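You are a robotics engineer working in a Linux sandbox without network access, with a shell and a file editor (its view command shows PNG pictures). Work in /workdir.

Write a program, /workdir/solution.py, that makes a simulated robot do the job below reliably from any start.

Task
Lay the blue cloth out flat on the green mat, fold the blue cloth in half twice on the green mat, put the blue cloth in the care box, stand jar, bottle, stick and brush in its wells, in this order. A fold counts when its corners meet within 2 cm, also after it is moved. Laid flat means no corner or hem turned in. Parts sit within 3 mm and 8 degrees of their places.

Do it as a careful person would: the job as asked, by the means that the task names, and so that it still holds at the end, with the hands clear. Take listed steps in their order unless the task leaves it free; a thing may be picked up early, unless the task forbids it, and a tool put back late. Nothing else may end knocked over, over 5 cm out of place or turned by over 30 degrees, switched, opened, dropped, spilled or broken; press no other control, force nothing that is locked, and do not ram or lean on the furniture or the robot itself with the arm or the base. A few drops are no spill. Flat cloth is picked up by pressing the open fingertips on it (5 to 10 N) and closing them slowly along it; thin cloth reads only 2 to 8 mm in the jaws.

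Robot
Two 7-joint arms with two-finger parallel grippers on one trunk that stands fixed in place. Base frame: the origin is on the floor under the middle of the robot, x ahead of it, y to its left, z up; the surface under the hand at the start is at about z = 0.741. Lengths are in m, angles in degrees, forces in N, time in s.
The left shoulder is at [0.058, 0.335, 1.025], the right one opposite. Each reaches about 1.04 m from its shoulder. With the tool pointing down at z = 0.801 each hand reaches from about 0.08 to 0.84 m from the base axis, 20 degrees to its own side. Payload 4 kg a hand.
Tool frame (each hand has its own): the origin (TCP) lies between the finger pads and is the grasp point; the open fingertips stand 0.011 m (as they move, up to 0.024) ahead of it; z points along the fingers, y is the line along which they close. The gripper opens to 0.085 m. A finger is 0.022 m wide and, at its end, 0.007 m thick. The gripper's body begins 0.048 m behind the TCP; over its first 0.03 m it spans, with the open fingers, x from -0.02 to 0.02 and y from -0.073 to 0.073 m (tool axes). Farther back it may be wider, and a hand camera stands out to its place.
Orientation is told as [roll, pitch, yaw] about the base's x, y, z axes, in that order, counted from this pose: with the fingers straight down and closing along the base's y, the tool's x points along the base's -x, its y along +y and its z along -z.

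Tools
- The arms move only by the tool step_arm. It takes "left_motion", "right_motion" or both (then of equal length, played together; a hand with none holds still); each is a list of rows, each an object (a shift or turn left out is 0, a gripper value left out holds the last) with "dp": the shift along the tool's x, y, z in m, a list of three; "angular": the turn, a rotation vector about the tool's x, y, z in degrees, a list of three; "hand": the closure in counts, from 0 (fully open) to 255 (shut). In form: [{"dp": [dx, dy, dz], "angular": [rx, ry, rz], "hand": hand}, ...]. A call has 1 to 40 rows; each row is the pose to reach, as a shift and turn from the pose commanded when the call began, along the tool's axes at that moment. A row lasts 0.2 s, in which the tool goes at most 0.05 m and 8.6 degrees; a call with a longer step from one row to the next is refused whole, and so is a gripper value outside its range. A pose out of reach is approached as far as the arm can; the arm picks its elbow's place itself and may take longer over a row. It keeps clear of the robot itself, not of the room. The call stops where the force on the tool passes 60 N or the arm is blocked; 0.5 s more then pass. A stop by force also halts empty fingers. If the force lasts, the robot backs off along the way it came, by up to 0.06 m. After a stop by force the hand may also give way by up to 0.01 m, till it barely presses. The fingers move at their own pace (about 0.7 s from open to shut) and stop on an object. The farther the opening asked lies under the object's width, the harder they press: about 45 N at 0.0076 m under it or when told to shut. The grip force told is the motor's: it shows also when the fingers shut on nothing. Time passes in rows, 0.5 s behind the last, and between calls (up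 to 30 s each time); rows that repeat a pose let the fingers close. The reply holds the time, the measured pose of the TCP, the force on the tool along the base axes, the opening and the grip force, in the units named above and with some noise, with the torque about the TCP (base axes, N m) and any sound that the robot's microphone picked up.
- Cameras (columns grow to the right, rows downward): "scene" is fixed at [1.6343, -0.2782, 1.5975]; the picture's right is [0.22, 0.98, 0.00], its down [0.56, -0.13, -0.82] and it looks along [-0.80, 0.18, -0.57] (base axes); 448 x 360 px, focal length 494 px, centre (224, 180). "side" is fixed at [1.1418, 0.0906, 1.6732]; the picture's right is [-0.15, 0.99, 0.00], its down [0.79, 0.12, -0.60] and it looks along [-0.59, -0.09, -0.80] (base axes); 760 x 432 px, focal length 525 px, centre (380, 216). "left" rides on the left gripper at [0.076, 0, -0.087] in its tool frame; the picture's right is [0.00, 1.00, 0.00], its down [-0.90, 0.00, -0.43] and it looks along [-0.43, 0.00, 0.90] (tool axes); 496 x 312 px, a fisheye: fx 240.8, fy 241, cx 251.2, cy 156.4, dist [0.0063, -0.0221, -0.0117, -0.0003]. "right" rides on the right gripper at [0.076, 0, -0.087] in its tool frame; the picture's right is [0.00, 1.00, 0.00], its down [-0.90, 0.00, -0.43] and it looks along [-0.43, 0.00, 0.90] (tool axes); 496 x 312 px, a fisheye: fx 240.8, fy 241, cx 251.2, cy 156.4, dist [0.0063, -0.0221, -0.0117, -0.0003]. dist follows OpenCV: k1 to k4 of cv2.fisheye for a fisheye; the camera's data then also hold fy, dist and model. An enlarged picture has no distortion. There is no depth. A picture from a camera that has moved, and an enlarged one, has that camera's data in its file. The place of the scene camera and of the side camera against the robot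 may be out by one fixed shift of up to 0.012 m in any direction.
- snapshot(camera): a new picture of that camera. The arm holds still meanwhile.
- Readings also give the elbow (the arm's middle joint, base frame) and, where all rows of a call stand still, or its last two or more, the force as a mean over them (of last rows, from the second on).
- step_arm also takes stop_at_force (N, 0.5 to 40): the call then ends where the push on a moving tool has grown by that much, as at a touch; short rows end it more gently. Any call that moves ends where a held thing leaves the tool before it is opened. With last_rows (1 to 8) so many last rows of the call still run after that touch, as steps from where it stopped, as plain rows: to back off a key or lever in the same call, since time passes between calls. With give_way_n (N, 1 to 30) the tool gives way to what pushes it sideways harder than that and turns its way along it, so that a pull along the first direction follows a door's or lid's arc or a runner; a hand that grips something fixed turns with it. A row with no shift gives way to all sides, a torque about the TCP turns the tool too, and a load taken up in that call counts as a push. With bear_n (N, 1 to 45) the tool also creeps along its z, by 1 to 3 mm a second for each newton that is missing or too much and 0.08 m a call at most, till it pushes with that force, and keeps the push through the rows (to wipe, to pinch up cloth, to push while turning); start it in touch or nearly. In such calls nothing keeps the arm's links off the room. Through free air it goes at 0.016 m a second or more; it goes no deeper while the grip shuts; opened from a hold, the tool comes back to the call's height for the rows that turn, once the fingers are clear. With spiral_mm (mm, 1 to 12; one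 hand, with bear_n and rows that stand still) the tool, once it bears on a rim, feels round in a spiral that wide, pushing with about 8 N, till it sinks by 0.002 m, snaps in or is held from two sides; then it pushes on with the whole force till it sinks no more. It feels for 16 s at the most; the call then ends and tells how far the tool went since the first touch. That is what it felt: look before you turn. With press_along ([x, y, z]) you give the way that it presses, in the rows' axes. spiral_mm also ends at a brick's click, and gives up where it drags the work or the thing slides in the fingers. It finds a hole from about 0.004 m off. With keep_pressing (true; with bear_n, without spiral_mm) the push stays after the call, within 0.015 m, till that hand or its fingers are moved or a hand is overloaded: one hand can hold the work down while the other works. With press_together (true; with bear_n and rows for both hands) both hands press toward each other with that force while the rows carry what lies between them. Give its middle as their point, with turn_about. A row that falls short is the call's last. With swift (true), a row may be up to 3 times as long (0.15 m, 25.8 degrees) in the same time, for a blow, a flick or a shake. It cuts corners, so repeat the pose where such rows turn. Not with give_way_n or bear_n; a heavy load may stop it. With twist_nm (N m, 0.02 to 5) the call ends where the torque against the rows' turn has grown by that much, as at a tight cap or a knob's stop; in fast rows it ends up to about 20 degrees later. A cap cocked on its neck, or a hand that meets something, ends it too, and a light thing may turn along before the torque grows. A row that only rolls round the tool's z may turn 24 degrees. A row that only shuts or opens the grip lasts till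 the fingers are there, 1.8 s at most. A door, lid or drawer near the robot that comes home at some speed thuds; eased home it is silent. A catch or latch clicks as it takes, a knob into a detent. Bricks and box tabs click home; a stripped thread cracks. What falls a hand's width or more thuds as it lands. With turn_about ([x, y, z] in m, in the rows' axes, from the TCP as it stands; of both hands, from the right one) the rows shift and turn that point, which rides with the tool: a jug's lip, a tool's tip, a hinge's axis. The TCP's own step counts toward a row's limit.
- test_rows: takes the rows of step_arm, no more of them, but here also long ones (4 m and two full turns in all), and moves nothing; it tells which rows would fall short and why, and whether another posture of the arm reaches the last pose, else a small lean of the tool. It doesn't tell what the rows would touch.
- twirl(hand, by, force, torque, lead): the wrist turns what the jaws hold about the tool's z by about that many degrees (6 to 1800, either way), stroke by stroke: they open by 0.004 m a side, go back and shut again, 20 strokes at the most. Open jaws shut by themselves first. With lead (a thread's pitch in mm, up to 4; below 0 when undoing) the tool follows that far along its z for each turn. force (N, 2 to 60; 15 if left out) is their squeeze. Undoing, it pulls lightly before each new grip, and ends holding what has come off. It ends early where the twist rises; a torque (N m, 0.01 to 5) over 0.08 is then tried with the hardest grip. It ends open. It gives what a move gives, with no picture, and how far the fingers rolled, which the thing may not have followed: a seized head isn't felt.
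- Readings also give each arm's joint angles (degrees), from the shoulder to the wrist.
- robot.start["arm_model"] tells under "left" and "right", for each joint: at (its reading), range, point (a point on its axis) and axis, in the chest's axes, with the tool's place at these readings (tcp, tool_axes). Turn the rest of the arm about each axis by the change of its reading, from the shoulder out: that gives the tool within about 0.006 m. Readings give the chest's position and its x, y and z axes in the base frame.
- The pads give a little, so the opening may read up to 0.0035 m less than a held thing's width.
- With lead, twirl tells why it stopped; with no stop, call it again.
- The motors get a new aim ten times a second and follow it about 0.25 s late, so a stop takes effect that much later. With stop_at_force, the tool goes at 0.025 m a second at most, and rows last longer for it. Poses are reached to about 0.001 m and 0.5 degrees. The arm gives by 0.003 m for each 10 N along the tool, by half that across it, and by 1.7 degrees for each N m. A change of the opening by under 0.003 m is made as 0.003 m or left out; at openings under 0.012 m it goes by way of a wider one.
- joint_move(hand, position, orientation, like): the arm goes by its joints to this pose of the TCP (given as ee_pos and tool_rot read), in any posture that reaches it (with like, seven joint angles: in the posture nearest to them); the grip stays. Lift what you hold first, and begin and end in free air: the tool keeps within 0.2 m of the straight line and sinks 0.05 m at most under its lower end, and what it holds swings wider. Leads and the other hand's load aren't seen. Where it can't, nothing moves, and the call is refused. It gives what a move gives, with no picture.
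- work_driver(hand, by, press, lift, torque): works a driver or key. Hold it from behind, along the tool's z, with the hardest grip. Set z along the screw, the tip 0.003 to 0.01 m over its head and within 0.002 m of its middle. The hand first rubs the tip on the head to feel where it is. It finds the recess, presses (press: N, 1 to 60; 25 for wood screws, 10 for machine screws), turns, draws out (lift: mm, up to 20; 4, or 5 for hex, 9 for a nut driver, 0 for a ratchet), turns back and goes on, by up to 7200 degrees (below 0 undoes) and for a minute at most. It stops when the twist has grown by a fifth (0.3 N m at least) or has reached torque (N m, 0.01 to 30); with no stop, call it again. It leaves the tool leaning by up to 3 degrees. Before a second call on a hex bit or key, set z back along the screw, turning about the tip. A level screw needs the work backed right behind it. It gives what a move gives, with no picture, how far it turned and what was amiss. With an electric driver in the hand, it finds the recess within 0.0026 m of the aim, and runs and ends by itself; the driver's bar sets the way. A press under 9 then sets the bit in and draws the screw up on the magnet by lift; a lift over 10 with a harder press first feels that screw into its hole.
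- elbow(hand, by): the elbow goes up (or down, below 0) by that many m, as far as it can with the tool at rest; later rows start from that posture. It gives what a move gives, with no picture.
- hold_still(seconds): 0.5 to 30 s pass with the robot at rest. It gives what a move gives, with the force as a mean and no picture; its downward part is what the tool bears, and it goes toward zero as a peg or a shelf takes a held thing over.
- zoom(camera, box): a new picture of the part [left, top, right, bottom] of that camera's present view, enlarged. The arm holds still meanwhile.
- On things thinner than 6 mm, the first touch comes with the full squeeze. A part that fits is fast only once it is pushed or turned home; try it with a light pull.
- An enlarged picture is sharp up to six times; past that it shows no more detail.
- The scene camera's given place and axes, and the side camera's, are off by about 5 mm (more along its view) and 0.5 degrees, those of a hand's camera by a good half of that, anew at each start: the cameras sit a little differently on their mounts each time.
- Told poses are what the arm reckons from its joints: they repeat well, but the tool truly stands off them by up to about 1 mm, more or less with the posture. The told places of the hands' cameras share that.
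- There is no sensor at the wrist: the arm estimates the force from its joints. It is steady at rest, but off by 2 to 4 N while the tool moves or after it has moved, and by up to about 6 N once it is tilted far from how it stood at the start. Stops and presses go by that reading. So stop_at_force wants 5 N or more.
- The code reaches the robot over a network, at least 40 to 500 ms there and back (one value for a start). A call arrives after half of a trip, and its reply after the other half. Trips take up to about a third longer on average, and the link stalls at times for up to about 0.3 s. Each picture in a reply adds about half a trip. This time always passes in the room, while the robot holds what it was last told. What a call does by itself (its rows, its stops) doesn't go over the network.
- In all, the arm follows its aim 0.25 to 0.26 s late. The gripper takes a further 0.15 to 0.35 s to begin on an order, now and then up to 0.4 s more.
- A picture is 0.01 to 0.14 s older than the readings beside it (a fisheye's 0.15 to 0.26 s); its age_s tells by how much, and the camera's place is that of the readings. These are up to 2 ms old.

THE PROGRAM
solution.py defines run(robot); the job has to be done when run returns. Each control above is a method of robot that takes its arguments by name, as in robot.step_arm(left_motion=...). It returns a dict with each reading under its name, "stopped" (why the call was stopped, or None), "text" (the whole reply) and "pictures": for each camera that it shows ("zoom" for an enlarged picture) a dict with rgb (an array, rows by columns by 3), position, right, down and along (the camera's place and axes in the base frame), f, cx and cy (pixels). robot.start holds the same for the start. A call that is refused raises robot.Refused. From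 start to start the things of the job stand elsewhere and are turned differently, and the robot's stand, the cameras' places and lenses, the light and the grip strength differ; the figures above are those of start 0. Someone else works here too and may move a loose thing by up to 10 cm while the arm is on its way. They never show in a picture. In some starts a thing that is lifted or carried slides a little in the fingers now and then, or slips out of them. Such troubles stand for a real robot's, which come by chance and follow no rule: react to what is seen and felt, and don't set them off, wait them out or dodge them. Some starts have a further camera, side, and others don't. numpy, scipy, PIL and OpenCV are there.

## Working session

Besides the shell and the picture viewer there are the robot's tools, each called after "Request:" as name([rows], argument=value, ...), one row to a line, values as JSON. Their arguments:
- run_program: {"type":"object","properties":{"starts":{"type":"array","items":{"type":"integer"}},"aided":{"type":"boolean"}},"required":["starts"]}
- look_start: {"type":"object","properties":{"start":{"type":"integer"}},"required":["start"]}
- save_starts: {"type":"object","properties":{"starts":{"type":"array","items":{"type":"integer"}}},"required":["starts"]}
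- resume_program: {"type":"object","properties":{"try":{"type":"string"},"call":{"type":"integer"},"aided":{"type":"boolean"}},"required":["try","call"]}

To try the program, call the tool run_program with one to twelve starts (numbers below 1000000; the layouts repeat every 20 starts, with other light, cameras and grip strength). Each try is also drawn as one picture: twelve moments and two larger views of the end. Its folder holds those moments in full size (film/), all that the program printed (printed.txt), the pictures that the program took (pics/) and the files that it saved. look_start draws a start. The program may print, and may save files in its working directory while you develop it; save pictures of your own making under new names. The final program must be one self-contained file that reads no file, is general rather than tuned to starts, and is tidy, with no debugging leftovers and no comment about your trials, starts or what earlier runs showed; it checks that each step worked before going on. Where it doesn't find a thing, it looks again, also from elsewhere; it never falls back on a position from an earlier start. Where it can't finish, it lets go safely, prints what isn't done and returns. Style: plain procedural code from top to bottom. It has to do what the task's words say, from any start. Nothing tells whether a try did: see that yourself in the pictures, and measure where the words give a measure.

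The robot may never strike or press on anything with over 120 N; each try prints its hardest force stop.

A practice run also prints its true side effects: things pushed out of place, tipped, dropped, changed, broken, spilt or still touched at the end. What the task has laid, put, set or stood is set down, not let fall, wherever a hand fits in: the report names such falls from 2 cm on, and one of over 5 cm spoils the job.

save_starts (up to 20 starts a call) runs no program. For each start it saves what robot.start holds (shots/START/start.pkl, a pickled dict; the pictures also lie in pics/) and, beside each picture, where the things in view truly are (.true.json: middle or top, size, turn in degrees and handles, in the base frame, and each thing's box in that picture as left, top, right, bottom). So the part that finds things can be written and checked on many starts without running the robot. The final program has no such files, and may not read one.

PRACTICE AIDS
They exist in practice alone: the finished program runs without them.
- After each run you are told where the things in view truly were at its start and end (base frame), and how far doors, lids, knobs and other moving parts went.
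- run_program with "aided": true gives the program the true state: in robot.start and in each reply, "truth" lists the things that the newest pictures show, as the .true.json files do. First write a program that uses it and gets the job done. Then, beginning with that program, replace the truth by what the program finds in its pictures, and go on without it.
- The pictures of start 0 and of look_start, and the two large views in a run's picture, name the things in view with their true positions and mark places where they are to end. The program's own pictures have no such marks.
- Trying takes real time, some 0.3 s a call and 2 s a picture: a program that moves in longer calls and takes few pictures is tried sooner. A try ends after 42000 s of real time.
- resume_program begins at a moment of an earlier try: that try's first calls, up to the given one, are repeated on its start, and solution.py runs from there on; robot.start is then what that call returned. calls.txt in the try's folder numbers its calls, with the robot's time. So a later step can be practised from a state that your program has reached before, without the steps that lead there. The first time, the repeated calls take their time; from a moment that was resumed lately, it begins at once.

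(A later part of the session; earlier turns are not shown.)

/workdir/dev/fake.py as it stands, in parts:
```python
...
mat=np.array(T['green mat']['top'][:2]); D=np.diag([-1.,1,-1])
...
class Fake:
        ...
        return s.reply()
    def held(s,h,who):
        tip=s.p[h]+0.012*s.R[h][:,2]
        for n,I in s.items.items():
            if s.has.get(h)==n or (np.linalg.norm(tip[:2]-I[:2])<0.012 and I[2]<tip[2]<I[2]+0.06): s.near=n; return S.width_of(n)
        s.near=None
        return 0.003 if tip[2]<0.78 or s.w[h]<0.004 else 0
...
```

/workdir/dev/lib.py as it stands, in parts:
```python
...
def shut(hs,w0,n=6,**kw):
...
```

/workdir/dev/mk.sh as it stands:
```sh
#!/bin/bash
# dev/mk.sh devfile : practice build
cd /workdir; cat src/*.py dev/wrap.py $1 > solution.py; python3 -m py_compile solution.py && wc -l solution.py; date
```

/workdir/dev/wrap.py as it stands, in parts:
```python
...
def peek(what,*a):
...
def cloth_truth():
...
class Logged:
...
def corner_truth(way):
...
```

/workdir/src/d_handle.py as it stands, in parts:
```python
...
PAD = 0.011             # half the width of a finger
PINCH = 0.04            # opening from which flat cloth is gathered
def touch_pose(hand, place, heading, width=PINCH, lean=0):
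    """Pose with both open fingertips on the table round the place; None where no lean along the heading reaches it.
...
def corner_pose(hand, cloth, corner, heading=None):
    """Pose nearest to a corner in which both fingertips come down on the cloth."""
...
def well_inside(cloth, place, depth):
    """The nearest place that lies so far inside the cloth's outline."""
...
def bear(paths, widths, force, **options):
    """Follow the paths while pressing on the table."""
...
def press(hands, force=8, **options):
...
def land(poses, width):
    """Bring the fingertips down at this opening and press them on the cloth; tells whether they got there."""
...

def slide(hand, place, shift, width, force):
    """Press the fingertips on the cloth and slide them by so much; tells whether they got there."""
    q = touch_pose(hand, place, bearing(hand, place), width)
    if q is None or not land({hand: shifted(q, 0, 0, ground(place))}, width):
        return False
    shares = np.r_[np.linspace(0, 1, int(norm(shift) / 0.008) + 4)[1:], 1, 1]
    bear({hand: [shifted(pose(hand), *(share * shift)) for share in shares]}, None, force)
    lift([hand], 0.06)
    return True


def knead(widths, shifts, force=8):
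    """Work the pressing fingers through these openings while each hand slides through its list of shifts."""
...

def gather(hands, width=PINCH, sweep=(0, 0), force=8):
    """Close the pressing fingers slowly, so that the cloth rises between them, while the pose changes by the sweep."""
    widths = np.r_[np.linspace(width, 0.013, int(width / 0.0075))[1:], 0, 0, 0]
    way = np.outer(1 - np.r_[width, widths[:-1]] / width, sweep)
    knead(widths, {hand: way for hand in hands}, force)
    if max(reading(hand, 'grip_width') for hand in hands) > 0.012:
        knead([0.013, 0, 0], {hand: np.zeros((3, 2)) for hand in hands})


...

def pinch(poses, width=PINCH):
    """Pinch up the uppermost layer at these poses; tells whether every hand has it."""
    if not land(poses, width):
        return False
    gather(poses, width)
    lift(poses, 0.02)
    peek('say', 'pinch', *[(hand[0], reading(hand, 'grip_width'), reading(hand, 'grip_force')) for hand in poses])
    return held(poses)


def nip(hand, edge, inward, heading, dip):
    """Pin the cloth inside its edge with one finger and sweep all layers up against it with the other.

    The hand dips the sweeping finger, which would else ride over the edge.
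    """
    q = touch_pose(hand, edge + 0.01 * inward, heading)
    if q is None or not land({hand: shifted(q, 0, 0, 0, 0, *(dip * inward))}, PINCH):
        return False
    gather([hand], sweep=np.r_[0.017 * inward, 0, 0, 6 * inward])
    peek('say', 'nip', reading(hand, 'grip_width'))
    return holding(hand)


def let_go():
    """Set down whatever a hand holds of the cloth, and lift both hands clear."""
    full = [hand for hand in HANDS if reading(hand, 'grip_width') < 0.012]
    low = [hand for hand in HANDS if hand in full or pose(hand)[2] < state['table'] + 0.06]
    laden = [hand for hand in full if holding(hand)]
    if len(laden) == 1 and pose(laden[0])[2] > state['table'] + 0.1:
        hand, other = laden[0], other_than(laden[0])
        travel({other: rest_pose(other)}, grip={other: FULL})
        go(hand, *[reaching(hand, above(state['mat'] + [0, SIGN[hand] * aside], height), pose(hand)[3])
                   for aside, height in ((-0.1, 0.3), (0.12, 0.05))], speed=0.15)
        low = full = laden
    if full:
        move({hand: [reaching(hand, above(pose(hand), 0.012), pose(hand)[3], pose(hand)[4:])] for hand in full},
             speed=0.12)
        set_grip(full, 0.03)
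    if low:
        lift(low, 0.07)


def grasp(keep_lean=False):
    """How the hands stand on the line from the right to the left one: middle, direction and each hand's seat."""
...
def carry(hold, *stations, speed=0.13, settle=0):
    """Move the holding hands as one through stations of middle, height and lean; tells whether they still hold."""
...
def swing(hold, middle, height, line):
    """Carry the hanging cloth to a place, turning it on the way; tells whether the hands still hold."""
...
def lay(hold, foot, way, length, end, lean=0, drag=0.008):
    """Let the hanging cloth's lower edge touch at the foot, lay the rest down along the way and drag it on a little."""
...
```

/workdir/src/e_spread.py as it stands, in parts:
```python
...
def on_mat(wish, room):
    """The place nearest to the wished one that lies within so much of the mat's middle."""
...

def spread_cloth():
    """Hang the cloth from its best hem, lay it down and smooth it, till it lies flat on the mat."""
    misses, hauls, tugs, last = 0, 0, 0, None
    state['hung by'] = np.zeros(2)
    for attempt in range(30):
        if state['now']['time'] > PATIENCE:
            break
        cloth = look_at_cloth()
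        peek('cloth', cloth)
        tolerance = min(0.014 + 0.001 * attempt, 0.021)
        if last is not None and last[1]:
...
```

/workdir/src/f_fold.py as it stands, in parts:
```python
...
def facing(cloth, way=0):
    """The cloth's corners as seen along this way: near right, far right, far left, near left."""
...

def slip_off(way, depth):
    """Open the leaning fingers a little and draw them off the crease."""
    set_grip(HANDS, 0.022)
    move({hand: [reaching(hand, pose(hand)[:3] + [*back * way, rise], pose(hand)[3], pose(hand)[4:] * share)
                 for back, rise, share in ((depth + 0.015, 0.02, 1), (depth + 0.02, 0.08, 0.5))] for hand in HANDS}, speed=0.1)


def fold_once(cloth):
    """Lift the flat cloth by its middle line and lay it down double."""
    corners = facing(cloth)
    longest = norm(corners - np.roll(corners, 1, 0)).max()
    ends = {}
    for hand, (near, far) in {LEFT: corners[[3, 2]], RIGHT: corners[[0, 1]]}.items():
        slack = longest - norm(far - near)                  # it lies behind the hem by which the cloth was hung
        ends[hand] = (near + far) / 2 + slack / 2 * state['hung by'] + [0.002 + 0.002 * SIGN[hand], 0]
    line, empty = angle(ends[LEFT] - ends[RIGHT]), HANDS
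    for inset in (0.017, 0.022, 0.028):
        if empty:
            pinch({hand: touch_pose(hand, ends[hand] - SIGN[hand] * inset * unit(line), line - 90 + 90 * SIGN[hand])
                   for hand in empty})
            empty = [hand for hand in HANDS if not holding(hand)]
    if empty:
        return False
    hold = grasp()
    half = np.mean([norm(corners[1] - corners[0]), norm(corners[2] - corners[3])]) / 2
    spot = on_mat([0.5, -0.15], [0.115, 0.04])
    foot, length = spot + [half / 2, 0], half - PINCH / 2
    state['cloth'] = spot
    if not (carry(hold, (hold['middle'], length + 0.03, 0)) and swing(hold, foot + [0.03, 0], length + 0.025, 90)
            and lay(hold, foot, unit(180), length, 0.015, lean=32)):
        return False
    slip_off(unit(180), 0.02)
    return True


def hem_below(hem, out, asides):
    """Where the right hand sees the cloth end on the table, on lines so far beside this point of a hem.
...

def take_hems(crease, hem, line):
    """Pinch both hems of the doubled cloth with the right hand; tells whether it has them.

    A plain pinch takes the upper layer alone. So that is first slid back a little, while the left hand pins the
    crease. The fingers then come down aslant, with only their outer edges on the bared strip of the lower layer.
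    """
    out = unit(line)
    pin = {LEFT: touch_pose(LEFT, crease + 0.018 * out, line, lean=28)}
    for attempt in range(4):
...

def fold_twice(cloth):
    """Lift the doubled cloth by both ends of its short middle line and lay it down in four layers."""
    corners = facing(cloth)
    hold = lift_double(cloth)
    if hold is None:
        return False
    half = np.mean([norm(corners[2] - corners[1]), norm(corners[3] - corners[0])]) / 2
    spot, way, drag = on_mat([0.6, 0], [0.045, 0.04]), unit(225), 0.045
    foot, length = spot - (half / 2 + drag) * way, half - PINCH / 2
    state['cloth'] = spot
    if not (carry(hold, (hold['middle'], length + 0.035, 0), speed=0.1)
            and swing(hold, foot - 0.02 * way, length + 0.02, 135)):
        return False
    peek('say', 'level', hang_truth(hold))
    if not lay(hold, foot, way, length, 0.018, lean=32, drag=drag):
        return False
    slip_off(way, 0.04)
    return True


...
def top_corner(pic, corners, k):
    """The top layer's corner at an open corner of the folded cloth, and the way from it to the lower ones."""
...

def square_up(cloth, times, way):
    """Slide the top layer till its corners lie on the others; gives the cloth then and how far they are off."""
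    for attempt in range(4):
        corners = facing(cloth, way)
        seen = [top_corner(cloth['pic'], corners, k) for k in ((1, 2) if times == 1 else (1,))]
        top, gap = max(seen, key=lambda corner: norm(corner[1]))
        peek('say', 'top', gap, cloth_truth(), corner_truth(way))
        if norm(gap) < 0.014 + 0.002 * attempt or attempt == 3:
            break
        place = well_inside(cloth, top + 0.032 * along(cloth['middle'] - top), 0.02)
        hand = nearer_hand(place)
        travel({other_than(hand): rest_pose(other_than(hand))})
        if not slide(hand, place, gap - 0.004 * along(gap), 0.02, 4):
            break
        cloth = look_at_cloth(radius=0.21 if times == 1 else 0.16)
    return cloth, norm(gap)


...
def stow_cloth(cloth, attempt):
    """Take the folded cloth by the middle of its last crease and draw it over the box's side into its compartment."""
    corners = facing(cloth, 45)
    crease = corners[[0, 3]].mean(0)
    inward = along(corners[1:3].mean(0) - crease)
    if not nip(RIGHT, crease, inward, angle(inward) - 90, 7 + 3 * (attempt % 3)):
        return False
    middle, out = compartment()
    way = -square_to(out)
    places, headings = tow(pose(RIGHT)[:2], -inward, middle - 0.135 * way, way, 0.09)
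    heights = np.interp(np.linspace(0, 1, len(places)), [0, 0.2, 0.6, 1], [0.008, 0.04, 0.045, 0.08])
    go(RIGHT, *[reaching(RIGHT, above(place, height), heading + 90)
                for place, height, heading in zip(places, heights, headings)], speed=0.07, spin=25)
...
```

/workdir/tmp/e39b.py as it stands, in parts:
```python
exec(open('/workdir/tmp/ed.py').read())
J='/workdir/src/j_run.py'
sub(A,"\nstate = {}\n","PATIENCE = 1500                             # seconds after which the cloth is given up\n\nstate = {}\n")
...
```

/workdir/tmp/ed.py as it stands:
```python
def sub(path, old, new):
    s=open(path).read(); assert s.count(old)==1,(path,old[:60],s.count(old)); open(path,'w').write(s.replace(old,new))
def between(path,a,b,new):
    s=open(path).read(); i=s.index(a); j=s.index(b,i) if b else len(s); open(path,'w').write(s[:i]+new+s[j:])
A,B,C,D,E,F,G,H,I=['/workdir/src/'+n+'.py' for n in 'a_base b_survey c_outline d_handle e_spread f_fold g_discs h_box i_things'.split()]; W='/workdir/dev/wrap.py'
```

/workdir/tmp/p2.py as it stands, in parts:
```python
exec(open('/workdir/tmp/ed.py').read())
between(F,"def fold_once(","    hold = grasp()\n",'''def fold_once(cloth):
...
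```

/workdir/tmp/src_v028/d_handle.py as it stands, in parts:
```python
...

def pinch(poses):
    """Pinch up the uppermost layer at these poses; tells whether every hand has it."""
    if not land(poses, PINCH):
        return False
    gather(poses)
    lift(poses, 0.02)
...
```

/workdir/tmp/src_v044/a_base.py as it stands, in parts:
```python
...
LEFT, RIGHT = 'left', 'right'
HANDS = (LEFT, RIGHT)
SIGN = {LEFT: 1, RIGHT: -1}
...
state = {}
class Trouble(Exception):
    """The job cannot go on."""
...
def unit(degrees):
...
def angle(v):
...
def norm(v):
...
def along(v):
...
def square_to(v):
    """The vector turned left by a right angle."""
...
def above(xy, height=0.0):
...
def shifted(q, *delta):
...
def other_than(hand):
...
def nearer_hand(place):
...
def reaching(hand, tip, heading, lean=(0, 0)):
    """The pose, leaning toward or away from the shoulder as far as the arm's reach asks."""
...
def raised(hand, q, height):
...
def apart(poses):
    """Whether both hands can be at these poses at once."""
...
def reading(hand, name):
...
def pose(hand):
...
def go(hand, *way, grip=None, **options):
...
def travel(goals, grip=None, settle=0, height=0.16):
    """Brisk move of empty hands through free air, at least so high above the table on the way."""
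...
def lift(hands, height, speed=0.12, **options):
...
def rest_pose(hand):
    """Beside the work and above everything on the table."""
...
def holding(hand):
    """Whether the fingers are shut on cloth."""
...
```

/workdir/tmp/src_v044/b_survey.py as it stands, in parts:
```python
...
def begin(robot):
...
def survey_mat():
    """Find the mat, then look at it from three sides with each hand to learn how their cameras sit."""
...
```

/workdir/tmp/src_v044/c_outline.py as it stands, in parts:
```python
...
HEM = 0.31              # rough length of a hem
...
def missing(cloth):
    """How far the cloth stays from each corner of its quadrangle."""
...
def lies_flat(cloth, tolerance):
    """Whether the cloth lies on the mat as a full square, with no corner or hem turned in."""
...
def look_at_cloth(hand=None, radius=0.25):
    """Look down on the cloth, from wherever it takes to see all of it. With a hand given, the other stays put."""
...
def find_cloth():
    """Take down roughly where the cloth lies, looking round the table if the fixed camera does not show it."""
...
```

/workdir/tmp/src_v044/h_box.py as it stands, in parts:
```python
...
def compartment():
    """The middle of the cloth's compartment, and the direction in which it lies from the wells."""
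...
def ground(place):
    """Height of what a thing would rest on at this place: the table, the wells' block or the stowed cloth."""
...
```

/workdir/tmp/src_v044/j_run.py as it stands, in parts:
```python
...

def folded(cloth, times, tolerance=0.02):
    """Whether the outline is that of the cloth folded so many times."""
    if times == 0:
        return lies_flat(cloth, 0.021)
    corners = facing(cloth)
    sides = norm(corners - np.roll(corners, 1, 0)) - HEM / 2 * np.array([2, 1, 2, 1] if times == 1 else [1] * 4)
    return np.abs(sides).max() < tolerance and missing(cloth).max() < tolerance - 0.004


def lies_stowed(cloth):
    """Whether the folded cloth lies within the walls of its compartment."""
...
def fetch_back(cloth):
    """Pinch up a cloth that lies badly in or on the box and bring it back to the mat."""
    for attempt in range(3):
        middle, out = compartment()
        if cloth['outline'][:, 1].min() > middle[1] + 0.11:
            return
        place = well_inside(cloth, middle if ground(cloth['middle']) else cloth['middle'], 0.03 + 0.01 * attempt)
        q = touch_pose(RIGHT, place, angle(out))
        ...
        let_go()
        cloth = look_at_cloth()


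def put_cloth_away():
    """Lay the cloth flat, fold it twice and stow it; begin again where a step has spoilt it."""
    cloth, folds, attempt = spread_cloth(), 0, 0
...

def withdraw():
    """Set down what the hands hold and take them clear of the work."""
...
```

```bash
cd /workdir; cp -r src tmp/src_v046; cat > tmp/e47.py <<'E'
exec(open('/workdir/tmp/ed.py').read()); J='/workdir/src/j_run.py'
between(D,'def nip(','def let_go','''def nip(hand, crease, inward, draw):
    """Take all layers at a crease, between one finger on the cloth and one on the table; tells whether it has them.

    The inner finger first draws the top layer inward, which raises the crease, and then stays while the other comes up.
    """
    q = touch_pose(hand, crease + 0.012 * inward, angle(inward) - 90)
    if q is None or not land({hand: shifted(q, 0, 0, 0, 0, *(3 * inward))}, PINCH):
        return False
    stroke({hand: draw * inward}, 6)
    widths = np.r_[np.linspace(PINCH, 0.013, 5)[1:], 0, 0, 0]
    knead(widths, {hand: np.outer(0.55 * (PINCH - np.maximum(widths, 0.004)), inward)}, 6)
    shut([hand])
    peek('say', 'nip', reading(hand, 'grip_width'))
    return holding(hand)


''')
between(D,'def gather(','def held','''def shut(hands):
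    """Shut the pressing fingers, if they are not shut yet."""
    if max(reading(hand, 'grip_width') for hand in hands) > 0.012:
        knead([0.013, 0, 0], {hand: np.zeros((3, 2)) for hand in hands})


def gather(hands):
    """Close the pressing fingers slowly, so that the cloth rises between them."""
    widths = np.r_[np.linspace(PINCH, 0.013, 5)[1:], 0, 0, 0]
    knead(widths, {hand: np.zeros((len(widths), 2)) for hand in hands})
    shut(hands)


''')
sub(D,'def pinch(poses, width=PINCH):','def pinch(poses):'); sub(D,'''    if not land(poses, width):
        return False
    gather(poses, width)''','''    if not land(poses, PINCH):
        return False
    gather(poses)''')
sub(D,'def slide(hand','''def stroke(shifts, force):
    """Slide the pressing fingertips a short way."""
    bear({hand: [shifted(pose(hand), *(share * shift)) for share in (0.3, 0.7, 1, 1, 1)]
          for hand, shift in shifts.items()}, None, force)


def slide(hand''')
sub(F,"[0.002 + 0.002 * SIGN[hand], 0]","[0.001 * (hand == LEFT), 0]")
between(F,'def take_hems','def fold_twice','''def take_hems(crease, hem, line, skew):
    """Pinch both hems of the doubled cloth with the right hand; tells whether it has them.

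    A plain pinch takes the upper layer alone. So that is first slid back a little, and aside by its skew, while the
    left hand pins the crease. The fingers then come down aslant, with only their outer edges on the bared strip.
    """
    out = unit(line)
    pin = {LEFT: touch_pose(LEFT, crease + 0.018 * out, line, lean=28)}
    upper, shift = hem, skew * square_to(out) - 0.015 * out
    for attempt in range(3):
        if not land({**pin, RIGHT: touch_pose(RIGHT, upper - (PAD + 0.002) * out - shift @ square_to(out) * square_to(out), line)}, PINCH):
            return False
        stroke({LEFT: np.zeros(2), RIGHT: shift}, 5)
        go(RIGHT, raised(RIGHT, pose(RIGHT), 0.02), reaching(RIGHT, above(hem - 0.015 * out, 0.05), line, -15 * out),
           speed=0.1, settle=2)
        hem = hem_below(hem, out, [-0.027, -0.022, 0.022, 0.027])
        if hem is None:
            return False
        pin, upper = {}, upper + shift @ out * out
        bared = (hem - upper) @ out
        peek('say', 'bared', bared, skew, corner_truth(0))
        if bared > 0.008:
            break
        shift = (bared - 0.014) * out
    if bared < 0.008 or not land({RIGHT: touch_pose(RIGHT, hem - (PAD - 0.001) * out, line, lean=-20)}, PINCH):
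        return False
    peek('heel', above(hem), 0.05, RIGHT)
    gather([RIGHT])
    low = pose(RIGHT)
    go(RIGHT, shifted(low, *(-0.002 * out), 0.025), speed=0.1, settle=2)
    seen = hem_below(hem, out, [-0.006, 0, 0.006])
    peek('say', 'under', low[4:], seen is None or (seen - hem) @ out, reading(RIGHT, 'grip_width'))
    go(RIGHT, shifted(low, 0, 0, 0.002), speed=0.1)
    thick = reading(RIGHT, 'grip_width') > 0.002
    return holding(RIGHT) and (seen is None or (hem - seen) @ out > (0.01 if thick else 0.016))


def lift_double(cloth):
    """Take the doubled cloth by the middle of its hems and of its crease; gives the hold, or None."""
    corners = facing(cloth)
    line = angle(corners[2] - corners[1] + corners[3] - corners[0]) - 90
    skew = np.clip(side_lengths(corners) @ [-0.6, -0.6, 1.2, -0.6], 0, 0.014)      # hems out of line span more
    crease, hem = corners[[0, 3]].mean(0), corners[1:3].mean(0) + skew / 2 * unit(line + 90)
    if not take_hems(crease, hem, line, skew):
        return None
    press([LEFT])
    gather([LEFT])
    lift([LEFT], 0.02)
    if not holding(LEFT):
        pinch({LEFT: touch_pose(LEFT, crease + 0.015 * unit(line), line, lean=25)})
    peek('say', 'double', reading(LEFT, 'grip_width'), reading(RIGHT, 'grip_width'))
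    return grasp(keep_lean=True) if held(HANDS) else None


''')
sub(F,'def slip_off','''def side_lengths(corners):
    return norm(corners - np.roll(corners, 1, 0))


def slip_off''')
sub(F,"longest = norm(corners - np.roll(corners, 1, 0)).max()","longest = side_lengths(corners).max()")
between(F,'def square_up','def tow','''def square_up(cloth, way):
    """Slide the top of the twice folded cloth onto the other corners, if it is a little off them.

    Gives the cloth then and how far its corners are apart.
    """
    top, gap = top_corner(cloth['pic'], facing(cloth, way), 1)
    peek('say', 'top', gap, cloth_truth(), corner_truth(way))
    if 0.015 < norm(gap) < 0.028:
        place = well_inside(cloth, top + 0.032 * along(cloth['middle'] - top), 0.02)
        hand = nearer_hand(place)
        travel({other_than(hand): rest_pose(other_than(hand))})
        slide(hand, place, gap - 0.006 * along(gap), 0.02, 4)
        cloth = look_at_cloth(radius=0.16)
        top, gap = top_corner(cloth['pic'], facing(cloth, way), 1)
        peek('say', 'top', gap, cloth_truth(), corner_truth(way))
    return cloth, norm(gap)


def undo_second_fold(cloth):
    """Hang the twice folded cloth from the open side of its top layer and lay it down double again."""
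    corners = facing(cloth, 45)
    line = along(corners[2] - corners[1])
    top, _ = top_corner(cloth['pic'], corners, 1)
    end = well_inside(cloth, corners[2] + 0.04 * square_to(line) - 0.018 * line, 0.016)
    poses = {LEFT: touch_pose(LEFT, end, angle(line), lean=25), RIGHT: corner_pose(RIGHT, cloth, top)}
    if apart(poses) and pinch(poses):
        hold, way, length = grasp(keep_lean=True), unit(70), HEM - 0.04
        state['cloth'] = on_mat([0.5, 0], [0.1, 0.02])
        foot = state['cloth'] - (HEM / 2 + 0.03) * way
        if carry(hold, (hold['middle'] - 0.1 * way, length + 0.02, 0)) and swing(hold, foot - 0.03 * way, length + 0.03, 160):
            peek('hang', above(hold['middle'], 0.15), 0.25)
            lay(hold, foot, way, length, 0.02, drag=0.03)
    let_go()


''')
sub(F,"if not nip(RIGHT, crease, inward, angle(inward) - 90, 7 + 3 * (attempt % 3)):","if not nip(RIGHT, crease, inward, 0.009 + 0.002 * attempt):")
sub(E,'def spread_cloth():\n    """Hang the cloth from its best hem, lay it down and smooth it, till it lies flat on the mat."""\n    misses, hauls, tugs, last = 0, 0, 0, None','def spread_cloth(doubled=False):\n    """Hang the cloth from its best hem, lay it down and smooth it, till it lies flat on the mat."""\n    misses, hauls, tugs, last = 0, 0, 0, (unit(180), False) if doubled else None')
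between(J,'def folded','def lies_stowed','''def folded(cloth, times, tolerance=0.02):
    """Whether the outline is that of the cloth folded so many times."""
    if times == 0:
        return lies_flat(cloth, 0.021)
    sides = side_lengths(facing(cloth)) - HEM / 2 * np.array([2, 1, 2, 1] if times == 1 else [1] * 4)
    return np.abs(sides).max() < tolerance and missing(cloth).max() < tolerance - 0.004


''')
between(J,'def put_cloth_away','def withdraw','''def look_after(radius):
    """Let go of the cloth and look how it lies."""
    let_go()
    cloth = look_at_cloth(radius=radius)
    peek('cloth', cloth); peek('quarter', above(state['cloth']), 0.14); peek('say', 'FOLDS', radius, cloth_truth(), corner_truth(45 * (radius < 0.2)))
    return cloth


def make_double(cloth, leeway):
    """Fold the flat cloth once; gives it as it lies then, and whether its corners meet."""
    for attempt in range(3):
        fold_once(cloth)
        cloth = look_after(0.21)
        if not folded(cloth, 0):
            break
    if not folded(cloth, 1, 0.02 + leeway):
        return cloth, False
    return cloth, max(norm(top_corner(cloth['pic'], facing(cloth), k)[1]) for k in (1, 2)) < 0.009 + 2 * leeway


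def make_quarter(cloth):
    """Fold the doubled cloth again; gives it as it lies then, and whether its corners meet."""
    for attempt in range(2):
        before = cloth['middle']
        fold_twice(cloth)
        cloth = look_after(0.15)
        if not folded(cloth, 1) or norm(cloth['middle'] - before) < 0.02:
            break
    if not folded(cloth, 2, 0.035):
        return cloth, False
    cloth, gap = square_up(cloth, 45)
    return cloth, gap < 0.018 and folded(cloth, 2)


def box_cloth(cloth):
    """Put the twice folded cloth in the box; gives it as it lies then, and whether it lies well."""
    for attempt in range(3):
        stow_cloth(cloth, attempt)
        cloth = look_after(0.16)
        if not folded(cloth, 2, 0.035):
            break
        boxed = ground(cloth['middle']) > 0
        cloth, gap = square_up(cloth, angle(compartment()[1]) + 90 if boxed else 45)
        if boxed or gap > 0.018:
            return cloth, gap < 0.02 and lies_stowed(cloth)
    return cloth, False


def put_cloth_away():
    """Lay the cloth flat, fold it twice and stow it; open it again and begin anew where a step has spoilt it."""
    for attempt in range(6):
        cloth, good = make_double(spread_cloth(doubled=attempt > 0), 0.002 * attempt)
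        if good:
            cloth, good = make_quarter(cloth)
        if good:
            cloth, good = box_cloth(cloth)
        if good:
            return
        peek('say', 'REDO', cloth['area'])
        if not fetch_back(cloth) and cloth['area'] < 0.38 * HEM ** 2:
            undo_second_fold(cloth)
    raise Trouble('the cloth could not be folded and stowed')


''')
sub(J,'''bring it back to the mat."""''','''bring it back to the mat; tells whether it had to."""''')
sub(J,'''middle[1] + 0.11:
            return
''','''middle[1] + 0.11:
            return attempt > 0
''')
sub(J,'''        cloth = look_at_cloth()


def look_after''','''        cloth = look_at_cloth()
    return True


def look_after''')
E
python3 tmp/e47.py && grep -n "gather(\|pinch(" src/*.py | head -20; cat dev/fake.py | head -70
```

```text
src/d_handle.py:104:def gather(hands):
src/d_handle.py:115:def pinch(poses):
src/d_handle.py:119:    gather(poses)
src/e_spread.py:54:    if attempt % 3 == 2 and pinch({hand: corner_pose(hand, cloth, corner)}):
src/e_spread.py:79:    if not pinch(poses):
src/f_fold.py:32:            pinch({hand: touch_pose(hand, ends[hand] - SIGN[hand] * inset * unit(line), line - 90 + 90 * SIGN[hand])
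src/f_fold.py:88:    gather([RIGHT])
src/f_fold.py:107:    gather([LEFT])
src/f_fold.py:110:        pinch({LEFT: touch_pose(LEFT, crease + 0.015 * unit(line), line, lean=25)})
src/f_fold.py:183:    if apart(poses) and pinch(poses):
src/j_run.py:26:        if q is not None and pinch({RIGHT: shifted(q, 0, 0, ground(place))}):
# kinematic stand-in: python3 dev/fake.py [layout] ; runs solution.py against a drawn table
import sys,pickle,json,os,numpy as np,cv2
from scipy.spatial.transform import Rotation as Rot
sys.path.insert(0,'/workdir'); os.chdir('/workdir/tmp')
import solution as S
K=int(sys.argv[1]) if len(sys.argv)>1 else 0
st=pickle.load(open(f'/workdir/shots/{K}/start.pkl','rb')); T={t['name']:t for t in json.load(open(f'/workdir/shots/{K}/pics/000_scene.true.json'))['things']}
mat=np.array(T['green mat']['top'][:2]); D=np.diag([-1.,1,-1])
def rect(c,a,b,deg=0):
    e=S.unit(deg); n=S.square_to(e); return np.array([c+e*a*i+n*b*j for i,j in((-1,-1),(1,-1),(1,1),(-1,1))])
class Fake:
    class Refused(Exception): pass
    def __init__(s):
        s.start=dict(st,truth=list(T.values())); s.t=0
        s.p={h:np.array(st[h+'_ee_pos']) for h in S.HANDS}; s.R={h:Rot.from_euler('xyz',st[h+'_tool_rot'],degrees=True).as_matrix()@D for h in S.HANDS}
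        s.head={h:180*round((S.angle(s.p[h][:2]-[.058,.335*S.SIGN[h]])-S.SIGN[h]*(8+st[h+'_joint angles'][6]))/180) for h in S.HANDS}; s.w={h:0.085 for h in S.HANDS}; s.n=0; s.has={}; s.items={n:np.r_[T[v]['centre'][:2],0.741] for n,v in S.NAMES.items()}
        c=np.array(T['blue cloth']['own_corners'])[:,:2]; s.poly=np.array([c[3],c[3]+[0.08,-0.03],c[3]+[0.16,-0.01],c[2],c[0]+[0.03,0.04],c[0],c[1]])
    def reply(s,stopped=None):
        r={'time':round(s.t,1),'stopped':stopped,'text':'','truth':list(T.values())}
        for h in S.HANDS:
            r[h+'_ee_pos']=s.p[h].tolist(); r[h+'_tool_rot']=Rot.from_matrix(s.R[h]@D).as_euler('xyz',degrees=True).tolist(); r[h+'_grip_width']=s.w[h]; r[h+'_grip_force']=30.; r[h+'_contact_force']=[0,0,0]; r[h+'_torque']=[0,0,0]; r[h+'_elbow']=((S.shoulder(h)+s.p[h]-0.31*s.R[h][:,2])/2+[0,0,0.3]).tolist() if 'chest' in S.state else [0,0,0]
            r[h+'_joint angles']=[0]*6+[S.SIGN[h]*(S.bearing(h,s.p[h])-s.head[h])-8]
        return r
    def step_arm(s,**kw):
        s.n+=1; k=3 if kw.get('swift') else 1; ns=set(); who=[]; fr=sys._getframe(1)
        while fr: who.append(fr.f_code.co_name); fr=fr.f_back
        for h in S.HANDS:
            rows=kw.get(h+'_motion')
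            if not rows: continue
            json.dumps(rows); ns.add(len(rows)); p0,R0=s.p[h],s.R[h]; warn=None
            for i,row in enumerate(rows):
                p=p0+R0@row.get('dp',[0,0,0]); R=R0@Rot.from_rotvec(row.get('angular',[0,0,0]),degrees=True).as_matrix()
                d=np.linalg.norm(p-s.p[h]); a=np.degrees(Rot.from_matrix(s.R[h].T@R).magnitude())
                if d>0.05*k or a>8.6*k: raise Fake.Refused(f'row {i} {d} {a} {who[:6]}')
                pp=s.p[h]; s.p[h],s.R[h]=p,R; z=R[:,2]; lean=S.along(z[:2])*np.degrees(np.arctan2(np.hypot(*z[:2]),-z[2]))
                s.head[h]+=S.wrap(S.angle(S.tilt(lean).T@R[:,0])-s.head[h]); w=np.linalg.norm(p-0.31*z-S.shoulder(h))
                if not 0.295<w<0.72: warn=f'stretch {w:.3f}'
                if abs(s.head[h]-S.bearing(h,p))>166: warn=f'heading {s.head[h]:.0f}'
                if s.has.get(h): s.items[s.has[h]]=s.items[s.has[h]]+p-pp
                if 'hand' in row:
                    want=0.085*(1-row['hand']/255); lim=s.held(h,who); s.w[h]=max(want,lim); s.has[h]=s.near if want<lim else None
            if warn: print('  fake:',h,warn,[n for n in who[1:9] if n not in('f','call','step','move')])
        assert len(ns)==1 and max(ns)<=40; s.t+=0.2*max(ns)+0.6
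        c=S.on_mat([0.58,0],0.02)
        if 'haul' in who and 'bear' in who: s.poly=S.on_mat([0.5,0],0.02)+np.array([[-0.15,-0.15],[0.17,-0.14],[0.15,0.17],[-0.1,0.15],[-0.13,0.05]])
        if 'spread_fingers' in who and 'lift' in who: s.poly=rect(c,0.158,0.158,2)
        if 'lay' in who or 'stow_cloth' in who:
            if 'fold_once' in who: s.poly=rect(S.on_mat([0.5,-0.15],[0.115,0.04]),0.078,0.157,1)
            elif 'fold_twice' in who: s.poly=rect(S.on_mat([0.6,0],[0.045,0.04]),0.08,0.08,45)
            elif 'stow_cloth' in who: s.poly=rect(mat+[0.005,-0.345],0.08,0.08,0)
            else: s.poly=rect(c,0.158,0.158,2); s.poly[K%4]+=(c-s.poly[K%4])*np.array([0.18,0.02])
        return s.reply()
    def held(s,h,who):
        tip=s.p[h]+0.012*s.R[h][:,2]
        for n,I in s.items.items():
            if s.has.get(h)==n or (np.linalg.norm(tip[:2]-I[:2])<0.012 and I[2]<tip[2]<I[2]+0.06): s.near=n; return S.width_of(n)
        s.near=None
        return 0.003 if tip[2]<0.78 or s.w[h]<0.004 else 0
    def elbow(s,hand,by): s.t+=1.5; return s.reply()
    def joint_move(s,hand,position,orientation,like): s.p[hand]=np.array(position); s.R[hand]=Rot.from_euler('xyz',orientation,degrees=True).as_matrix()@D; s.head[hand]=0; return s.reply()
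    def hold_still(s,seconds): s.t+=seconds; return s.reply()
    def cam(s,c):
        p=dict(st['pictures'][c])
        if c in S.HANDS: R=s.R[c]; p.update(position=s.p[c]+R@S.CAMERA,right=R@[0,1,0],down=R@[-0.902,0,-0.431],along=R@[-0.431,0,0.902])
        return p
    def rays(s,p,u,v):
        x=(u-p['cx'])/p['f']; y=(v-p['cy'])/p['f']; z=np.ones_like(x)
        if p.get('model')=='fisheye':
            r=np.hypot(x,y)+1e-9; th=r
            for _ in range(5): th=r/np.polyval([*p['dist'][::-1],1],np.minimum(th,1.2)**2)
```

```bash
cd /workdir; cat > dev/u15.py <<'E'
PATIENCE=470
def job():
    survey_mat(); find_cloth()
    for attempt in range(2):
        cloth=spread_cloth(doubled=attempt>0); peek('say','FLAT',cloth_truth())
        cloth,good=make_double(cloth,0); peek('say','DOUBLE',good)
        if good: cloth,good=make_quarter(cloth); peek('say','QUARTER',good)
        if attempt==0 and cloth['area']<0.38*HEM**2: undo_second_fold(cloth); peek('say','UNDONE',cloth_truth(),corner_truth(0))
def run(robot):
    begin(Logged(robot))
    try: job()
    except Exception as e:
        import traceback; print('CRASH',state['now']['time'],traceback.format_exc()[-300:])
E
grep -n "wells'\]" src/d_handle.py src/e_spread.py src/f_fold.py src/c_outline.py; grep -n "ground(" src/*.py; sed -n 70,120p dev/fake.py
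```

```text
src/d_handle.py:82:    if q is None or not land({hand: shifted(q, 0, 0, ground(place))}, width):
src/g_discs.py:118:            z = ground(fall_on(eye, ray, state['table'] + WELL_TOP)) + (height_of(name) if turn is None else width_of(name)) / 2
src/h_box.py:33:def ground(place):
src/i_things.py:50:                best, choice = merit, hold_pose(hand, name, place, heading, leans[0], ground(place))
src/i_things.py:84:    boxed = any(ground(place) for place in np.linspace(start[:2], via, 5)) or ground(goal[:2])
src/i_things.py:85:    up = shifted(start, 0, 0, (0.095 if not vias else BOX_WALL + 0.016 if boxed else 0.02) - ground(start[:2]))
src/i_things.py:192:        q = hold_pose(RIGHT, name, place, 0, foot=ground(place))
src/i_things.py:200:    tip = above(foot + 0.026 * unit(turn), max(ground(place) - 0.006, 0.003))
src/i_things.py:227:            seen = centred(pic, seen, radius, ground(seen) + top)
src/j_run.py:24:        place = well_inside(cloth, middle if ground(cloth['middle']) else cloth['middle'], 0.03 + 0.01 * attempt)
src/j_run.py:26:        if q is not None and pinch({RIGHT: shifted(q, 0, 0, ground(place))}):
src/j_run.py:74:        boxed = ground(cloth['middle']) > 0
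            for _ in range(5): th=r/np.polyval([*p['dist'][::-1],1],np.minimum(th,1.2)**2)
            x,y,z=x/r*np.sin(th),y/r*np.sin(th),np.cos(th)
        d=x[...,None]*p['right']+y[...,None]*p['down']+z[...,None]*p['along']; return d/np.linalg.norm(d,axis=-1,keepdims=True)
    def draw(s,p):
        tex=np.zeros((1600,1600,3),np.uint8); tex[:]=(160,128,103); px=lambda P:np.round((np.array(P)+[0.2,0.8])[:,::-1]*1000).astype(np.int32)
        cv2.fillPoly(tex,[px(rect(mat,.21,.21))],(86,124,99)); cv2.fillPoly(tex,[px(s.poly)],(110,160,220)) if not(p['position'][2]<0.93 and s.w['right']<0.01) else None
        H,W=p['rgb'].shape[:2]; d=s.rays(p,*np.meshgrid(np.arange(W)*1.,np.arange(H)*1.)); P=p['position']+d*((0.741-p['position'][2])/np.minimum(d[...,2:],-1e-3))
        im=cv2.remap(tex,((P[...,1]+0.8)*1000).astype(np.float32),((P[...,0]+0.2)*1000).astype(np.float32),1)
        def at(z): return (p['position']+d*((z-p['position'][2])/np.minimum(d[...,2:],-1e-3)))[...,:2]
        Q=at(0.768)-mat-[-0.135,-0.345]; im[(abs(Q[...,0])<0.03)&(abs(Q[...,1])<0.1)]=(200,188,162)
        for y,r in zip((.07,.0116,-.0382,-.0828),S.WELLS.values()): im[np.linalg.norm(Q-[0,y],axis=-1)<r]=(120,112,96)
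        for n,I in s.items.items():
            z0=0
            for z1,r,c in S.THINGS[n]:
                t=np.mean(S.SHADES[(c or 'wood').split()[0]],0); g=np.exp(t[2]); col=np.array([g*np.exp(t[0]/2),g,g/np.exp(t[1]/2)])-8
                for z in np.linspace(z0,z1,5): im[np.linalg.norm(at(I[2]+z)-I[:2],axis=-1)<r]=col
                z0=z1
        p['rgb']=im; return p
    def snapshot(s,camera): return {'pictures':{camera:s.draw(s.cam(camera))},'stopped':None}
    def zoom(s,camera,box):
        p=s.cam(camera); a=s.rays(p,np.array((box[0]+box[2])/2),np.array((box[1]+box[3])/2)); r=np.cross(p['down'],a); r/=np.linalg.norm(r)
        q=dict(rgb=np.zeros((496,496,3)),position=p['position'],along=a,right=r,down=np.cross(a,r),f=248/np.tan((box[2]-box[0])/2/p['f']),cx=248,cy=248)
        return {'pictures':{'zoom':s.draw(q)},'stopped':None}
f=Fake(); S.run(f); print('calls',f.n,'time',round(f.t))
```

```bash
cd /workdir; sed -i 's/survey_mat(); find_cloth()/survey_mat(); survey_box(); find_cloth()/' dev/u15.py; sed -i "s/if 'fold_once' in who: s.poly/if 'fold_once' in who or 'undo_second_fold' in who: s.poly/" dev/fake.py; bash dev/mk.sh dev/u15.py; for k in 0 8 10; do rm -f tmp/notes.txt; timeout 170 python3 dev/fake.py $k 2>&1 | tail -8 | cut -c1-200; grep -c . tmp/notes.txt; grep "DOUBLE\|QUARTER\|UNDONE\|pinch" tmp/notes.txt | cut -c1-70 | tail -8; done
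```

```text
1969 solution.py
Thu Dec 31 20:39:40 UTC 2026
  fake: left heading -217 ['swing', 'undo_second_fold', 'job', 'run', '<module>']
  fake: left heading -207 ['carry', 'lay', 'undo_second_fold', 'job', 'run']
  fake: left heading 149 ['carry', 'lay', 'undo_second_fold', 'job', 'run']
  fake: left heading 149 ['let_go', 'undo_second_fold', 'job', 'run', '<module>']
  fake: left heading 149 ['set_grip', 'let_go', 'undo_second_fold', 'job', 'run', '<module>']
  fake: left heading 149 ['lift', 'let_go', 'undo_second_fold', 'job', 'run']
  fake: left heading 145 ['travel', 'look_at_cloth', 'spread_cloth', 'job', 'run']
calls 136 time 285
49
102.2 DOUBLE True
139.8 QUARTER True
148.2 pinch ('l', 0.003, 30.0) ('r', 0.003, 30.0)
185.0 UNDONE (0.27, [104, 261, 120, 177, 50, 212]) [[-3, -112], [17, -
196.4 pinch ('l', 0.003, 30.0) ('r', 0.003, 30.0)
235.6 pinch ('l', 0.003, 30.0) ('r', 0.003, 30.0)
247.8 DOUBLE True
285.4 QUARTER True
  fake: left heading -225 ['carry', 'undo_second_fold', 'job', 'run', '<module>']
  fake: left heading -220 ['swing', 'undo_second_fold', 'job', 'run', '<module>']
  fake: left heading -207 ['carry', 'lay', 'undo_second_fold', 'job', 'run']
  fake: left heading -207 ['let_go', 'undo_second_fold', 'job', 'run', '<module>']
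  fake: left heading -207 ['set_grip', 'let_go', 'undo_second_fold', 'job', 'run', '<module>']
  fake: left heading -207 ['lift', 'let_go', 'undo_second_fold', 'job', 'run']
  fake: left heading -207 ['travel', 'look_at_cloth', 'spread_cloth', 'job', 'run']
calls 137 time 280
49
105.5 DOUBLE True
143.5 QUARTER True
151.9 pinch ('l', 0.003, 30.0) ('r', 0.003, 30.0)
176.5 UNDONE (0.29, [104, 245, 129, 162, 69, 215]) [[-29, -104], [10, 
188.5 pinch ('l', 0.003, 30.0) ('r', 0.003, 30.0)
229.5 pinch ('l', 0.003, 30.0) ('r', 0.003, 30.0)
242.1 DOUBLE True
280.1 QUARTER True
  fake: left heading -216 ['swing', 'undo_second_fold', 'job', 'run', '<module>']
  fake: left heading -197 ['carry', 'lay', 'undo_second_fold', 'job', 'run']
  fake: left heading 150 ['carry', 'lay', 'undo_second_fold', 'job', 'run']
  fake: left heading 150 ['let_go', 'undo_second_fold', 'job', 'run', '<module>']
  fake: left heading 150 ['set_grip', 'let_go', 'undo_second_fold', 'job', 'run', '<module>']
  fake: left heading 150 ['lift', 'let_go', 'undo_second_fold', 'job', 'run']
  fake: left heading 146 ['travel', 'look_at_cloth', 'spread_cloth', 'job', 'run']
calls 149 time 315
53
130.9 DOUBLE True
168.9 QUARTER True
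177.3 pinch ('l', 0.003, 30.0) ('r', 0.003, 30.0)
215.1 UNDONE (0.28, [99, 265, 112, 168, 58, 196]) [[-64, -94], [-10, -
226.3 pinch ('l', 0.003, 30.0) ('r', 0.003, 30.0)
264.9 pinch ('l', 0.003, 30.0) ('r', 0.003, 30.0)
277.1 DOUBLE True
315.1 QUARTER True
```

```bash
cd /workdir; sed -i 's/touch_pose(LEFT, end, angle(line), lean=25)/touch_pose(LEFT, end, angle(-line), lean=28)/' src/f_fold.py; bash dev/mk.sh dev/u15.py; for k in 0 8 10 15; do rm -f tmp/notes.txt; timeout 140 python3 dev/fake.py $k 2>&1 | tail -5 | cut -c1-200; grep "UNDONE" -B1 tmp/notes.txt | cut -c1-60 | tail -8; done
```

```text
1969 solution.py
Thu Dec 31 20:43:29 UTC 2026
calls 133 time 256
139.8 QUARTER True
139.8 UNDONE (0.27, [104, 261, 120, 177, 50, 212]) [[-3, -11
calls 135 time 261
143.5 QUARTER True
143.5 UNDONE (0.29, [104, 245, 129, 162, 69, 215]) [[-29, -1
calls 159 time 312
168.9 QUARTER True
168.9 UNDONE (0.28, [99, 265, 112, 168, 58, 196]) [[-64, -94
  fake: left heading 172 ['travel', 'survey_mat', 'job', 'run', '<module>']
calls 137 time 265
144.6 QUARTER True
144.6 UNDONE (0.27, [99, 275, 121, 184, 64, 218]) [[-9, -116
```

```bash
cd /workdir; cat > tmp/e47b.py <<'E'
exec(open('/workdir/tmp/ed.py').read())
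between(F,"    end = well_inside(cloth, corners[2]","        hold, way, length = grasp","""    ends = [well_inside(cloth, end + 0.04 * square_to(line) - SIGN[hand] * 0.017 * line, 0.015)
            for hand, end in zip(HANDS, (corners[2], top))]
    choices = [{LEFT: touch_pose(LEFT, ends[0], angle(-line), lean=lean), RIGHT: touch_pose(RIGHT, ends[1], angle(-line) + turn)}
               for lean in (28, 34, 40) for turn in (0, 15, 30)]
    choices = [poses for poses in choices if apart(poses)]
    peek('say', 'undo', len(choices), choices and choices[0][LEFT], choices and choices[0][RIGHT])
    if choices and pinch(choices[0]):
""")
E
python3 tmp/e47b.py; bash dev/mk.sh dev/u15.py; for k in 0 8 10 19; do rm -f tmp/notes.txt; timeout 140 python3 dev/fake.py $k 2>&1 | tail -5 | cut -c1-200; grep "UNDONE" -B2 tmp/notes.txt | cut -c1-160 | tail -8; done
```

```text
1973 solution.py
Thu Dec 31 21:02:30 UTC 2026
calls 134 time 261
139.8 undo 9 [0.5844, 0.073, 0.7444, -45.0, 19.799, -19.799] [0.6737, -0.0163, 0.739, -45.0, 0.0, 0.0]
147.6 pinch ('l', 0.003, 30.0) ('r', 0.003, 30.0)
161.6 UNDONE (0.27, [104, 261, 120, 177, 50, 212]) [[-3, -112], [17, -10], [-81, 137], [67, -15]]
calls 136 time 268
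143.5 undo 9 [0.5393, -0.0369, 0.7444, -45.0, 19.799, -19.799] [0.6286, -0.1262, 0.739, -45.0, 0.0, 0.0]
151.5 pinch ('l', 0.003, 30.0) ('r', 0.003, 30.0)
165.5 UNDONE (0.29, [104, 245, 129, 162, 69, 215]) [[-29, -104], [10, -8], [-58, 140], [76, -28]]
calls 147 time 290
168.9 undo 5 [0.6495, 0.013, 0.7454, -45.0, 24.0416, -24.0416] [0.7388, -0.0763, 0.7399, -30.0, 4.3301, -2.5]
177.1 pinch ('l', 0.003, 30.0) ('r', 0.003, 30.0)
191.1 UNDONE (0.28, [99, 265, 112, 168, 58, 196]) [[-64, -94], [-10, -11], [36, 151], [37, -45]]
  fake: left heading -174 ['travel', 'survey_mat', 'job', 'run', '<module>']
calls 134 time 260
138.8 undo 9 [0.5994, 0.073, 0.7444, -45.0, 19.799, -19.799] [0.6886, -0.0163, 0.739, -45.0, 0.0, 0.0]
146.6 pinch ('l', 0.003, 30.0) ('r', 0.003, 30.0)
160.4 UNDONE (0.25, [96, 272, 156, 179, 92, 196]) [[-69, -102], [-20, -20], [19, 155], [71, -34]]
```

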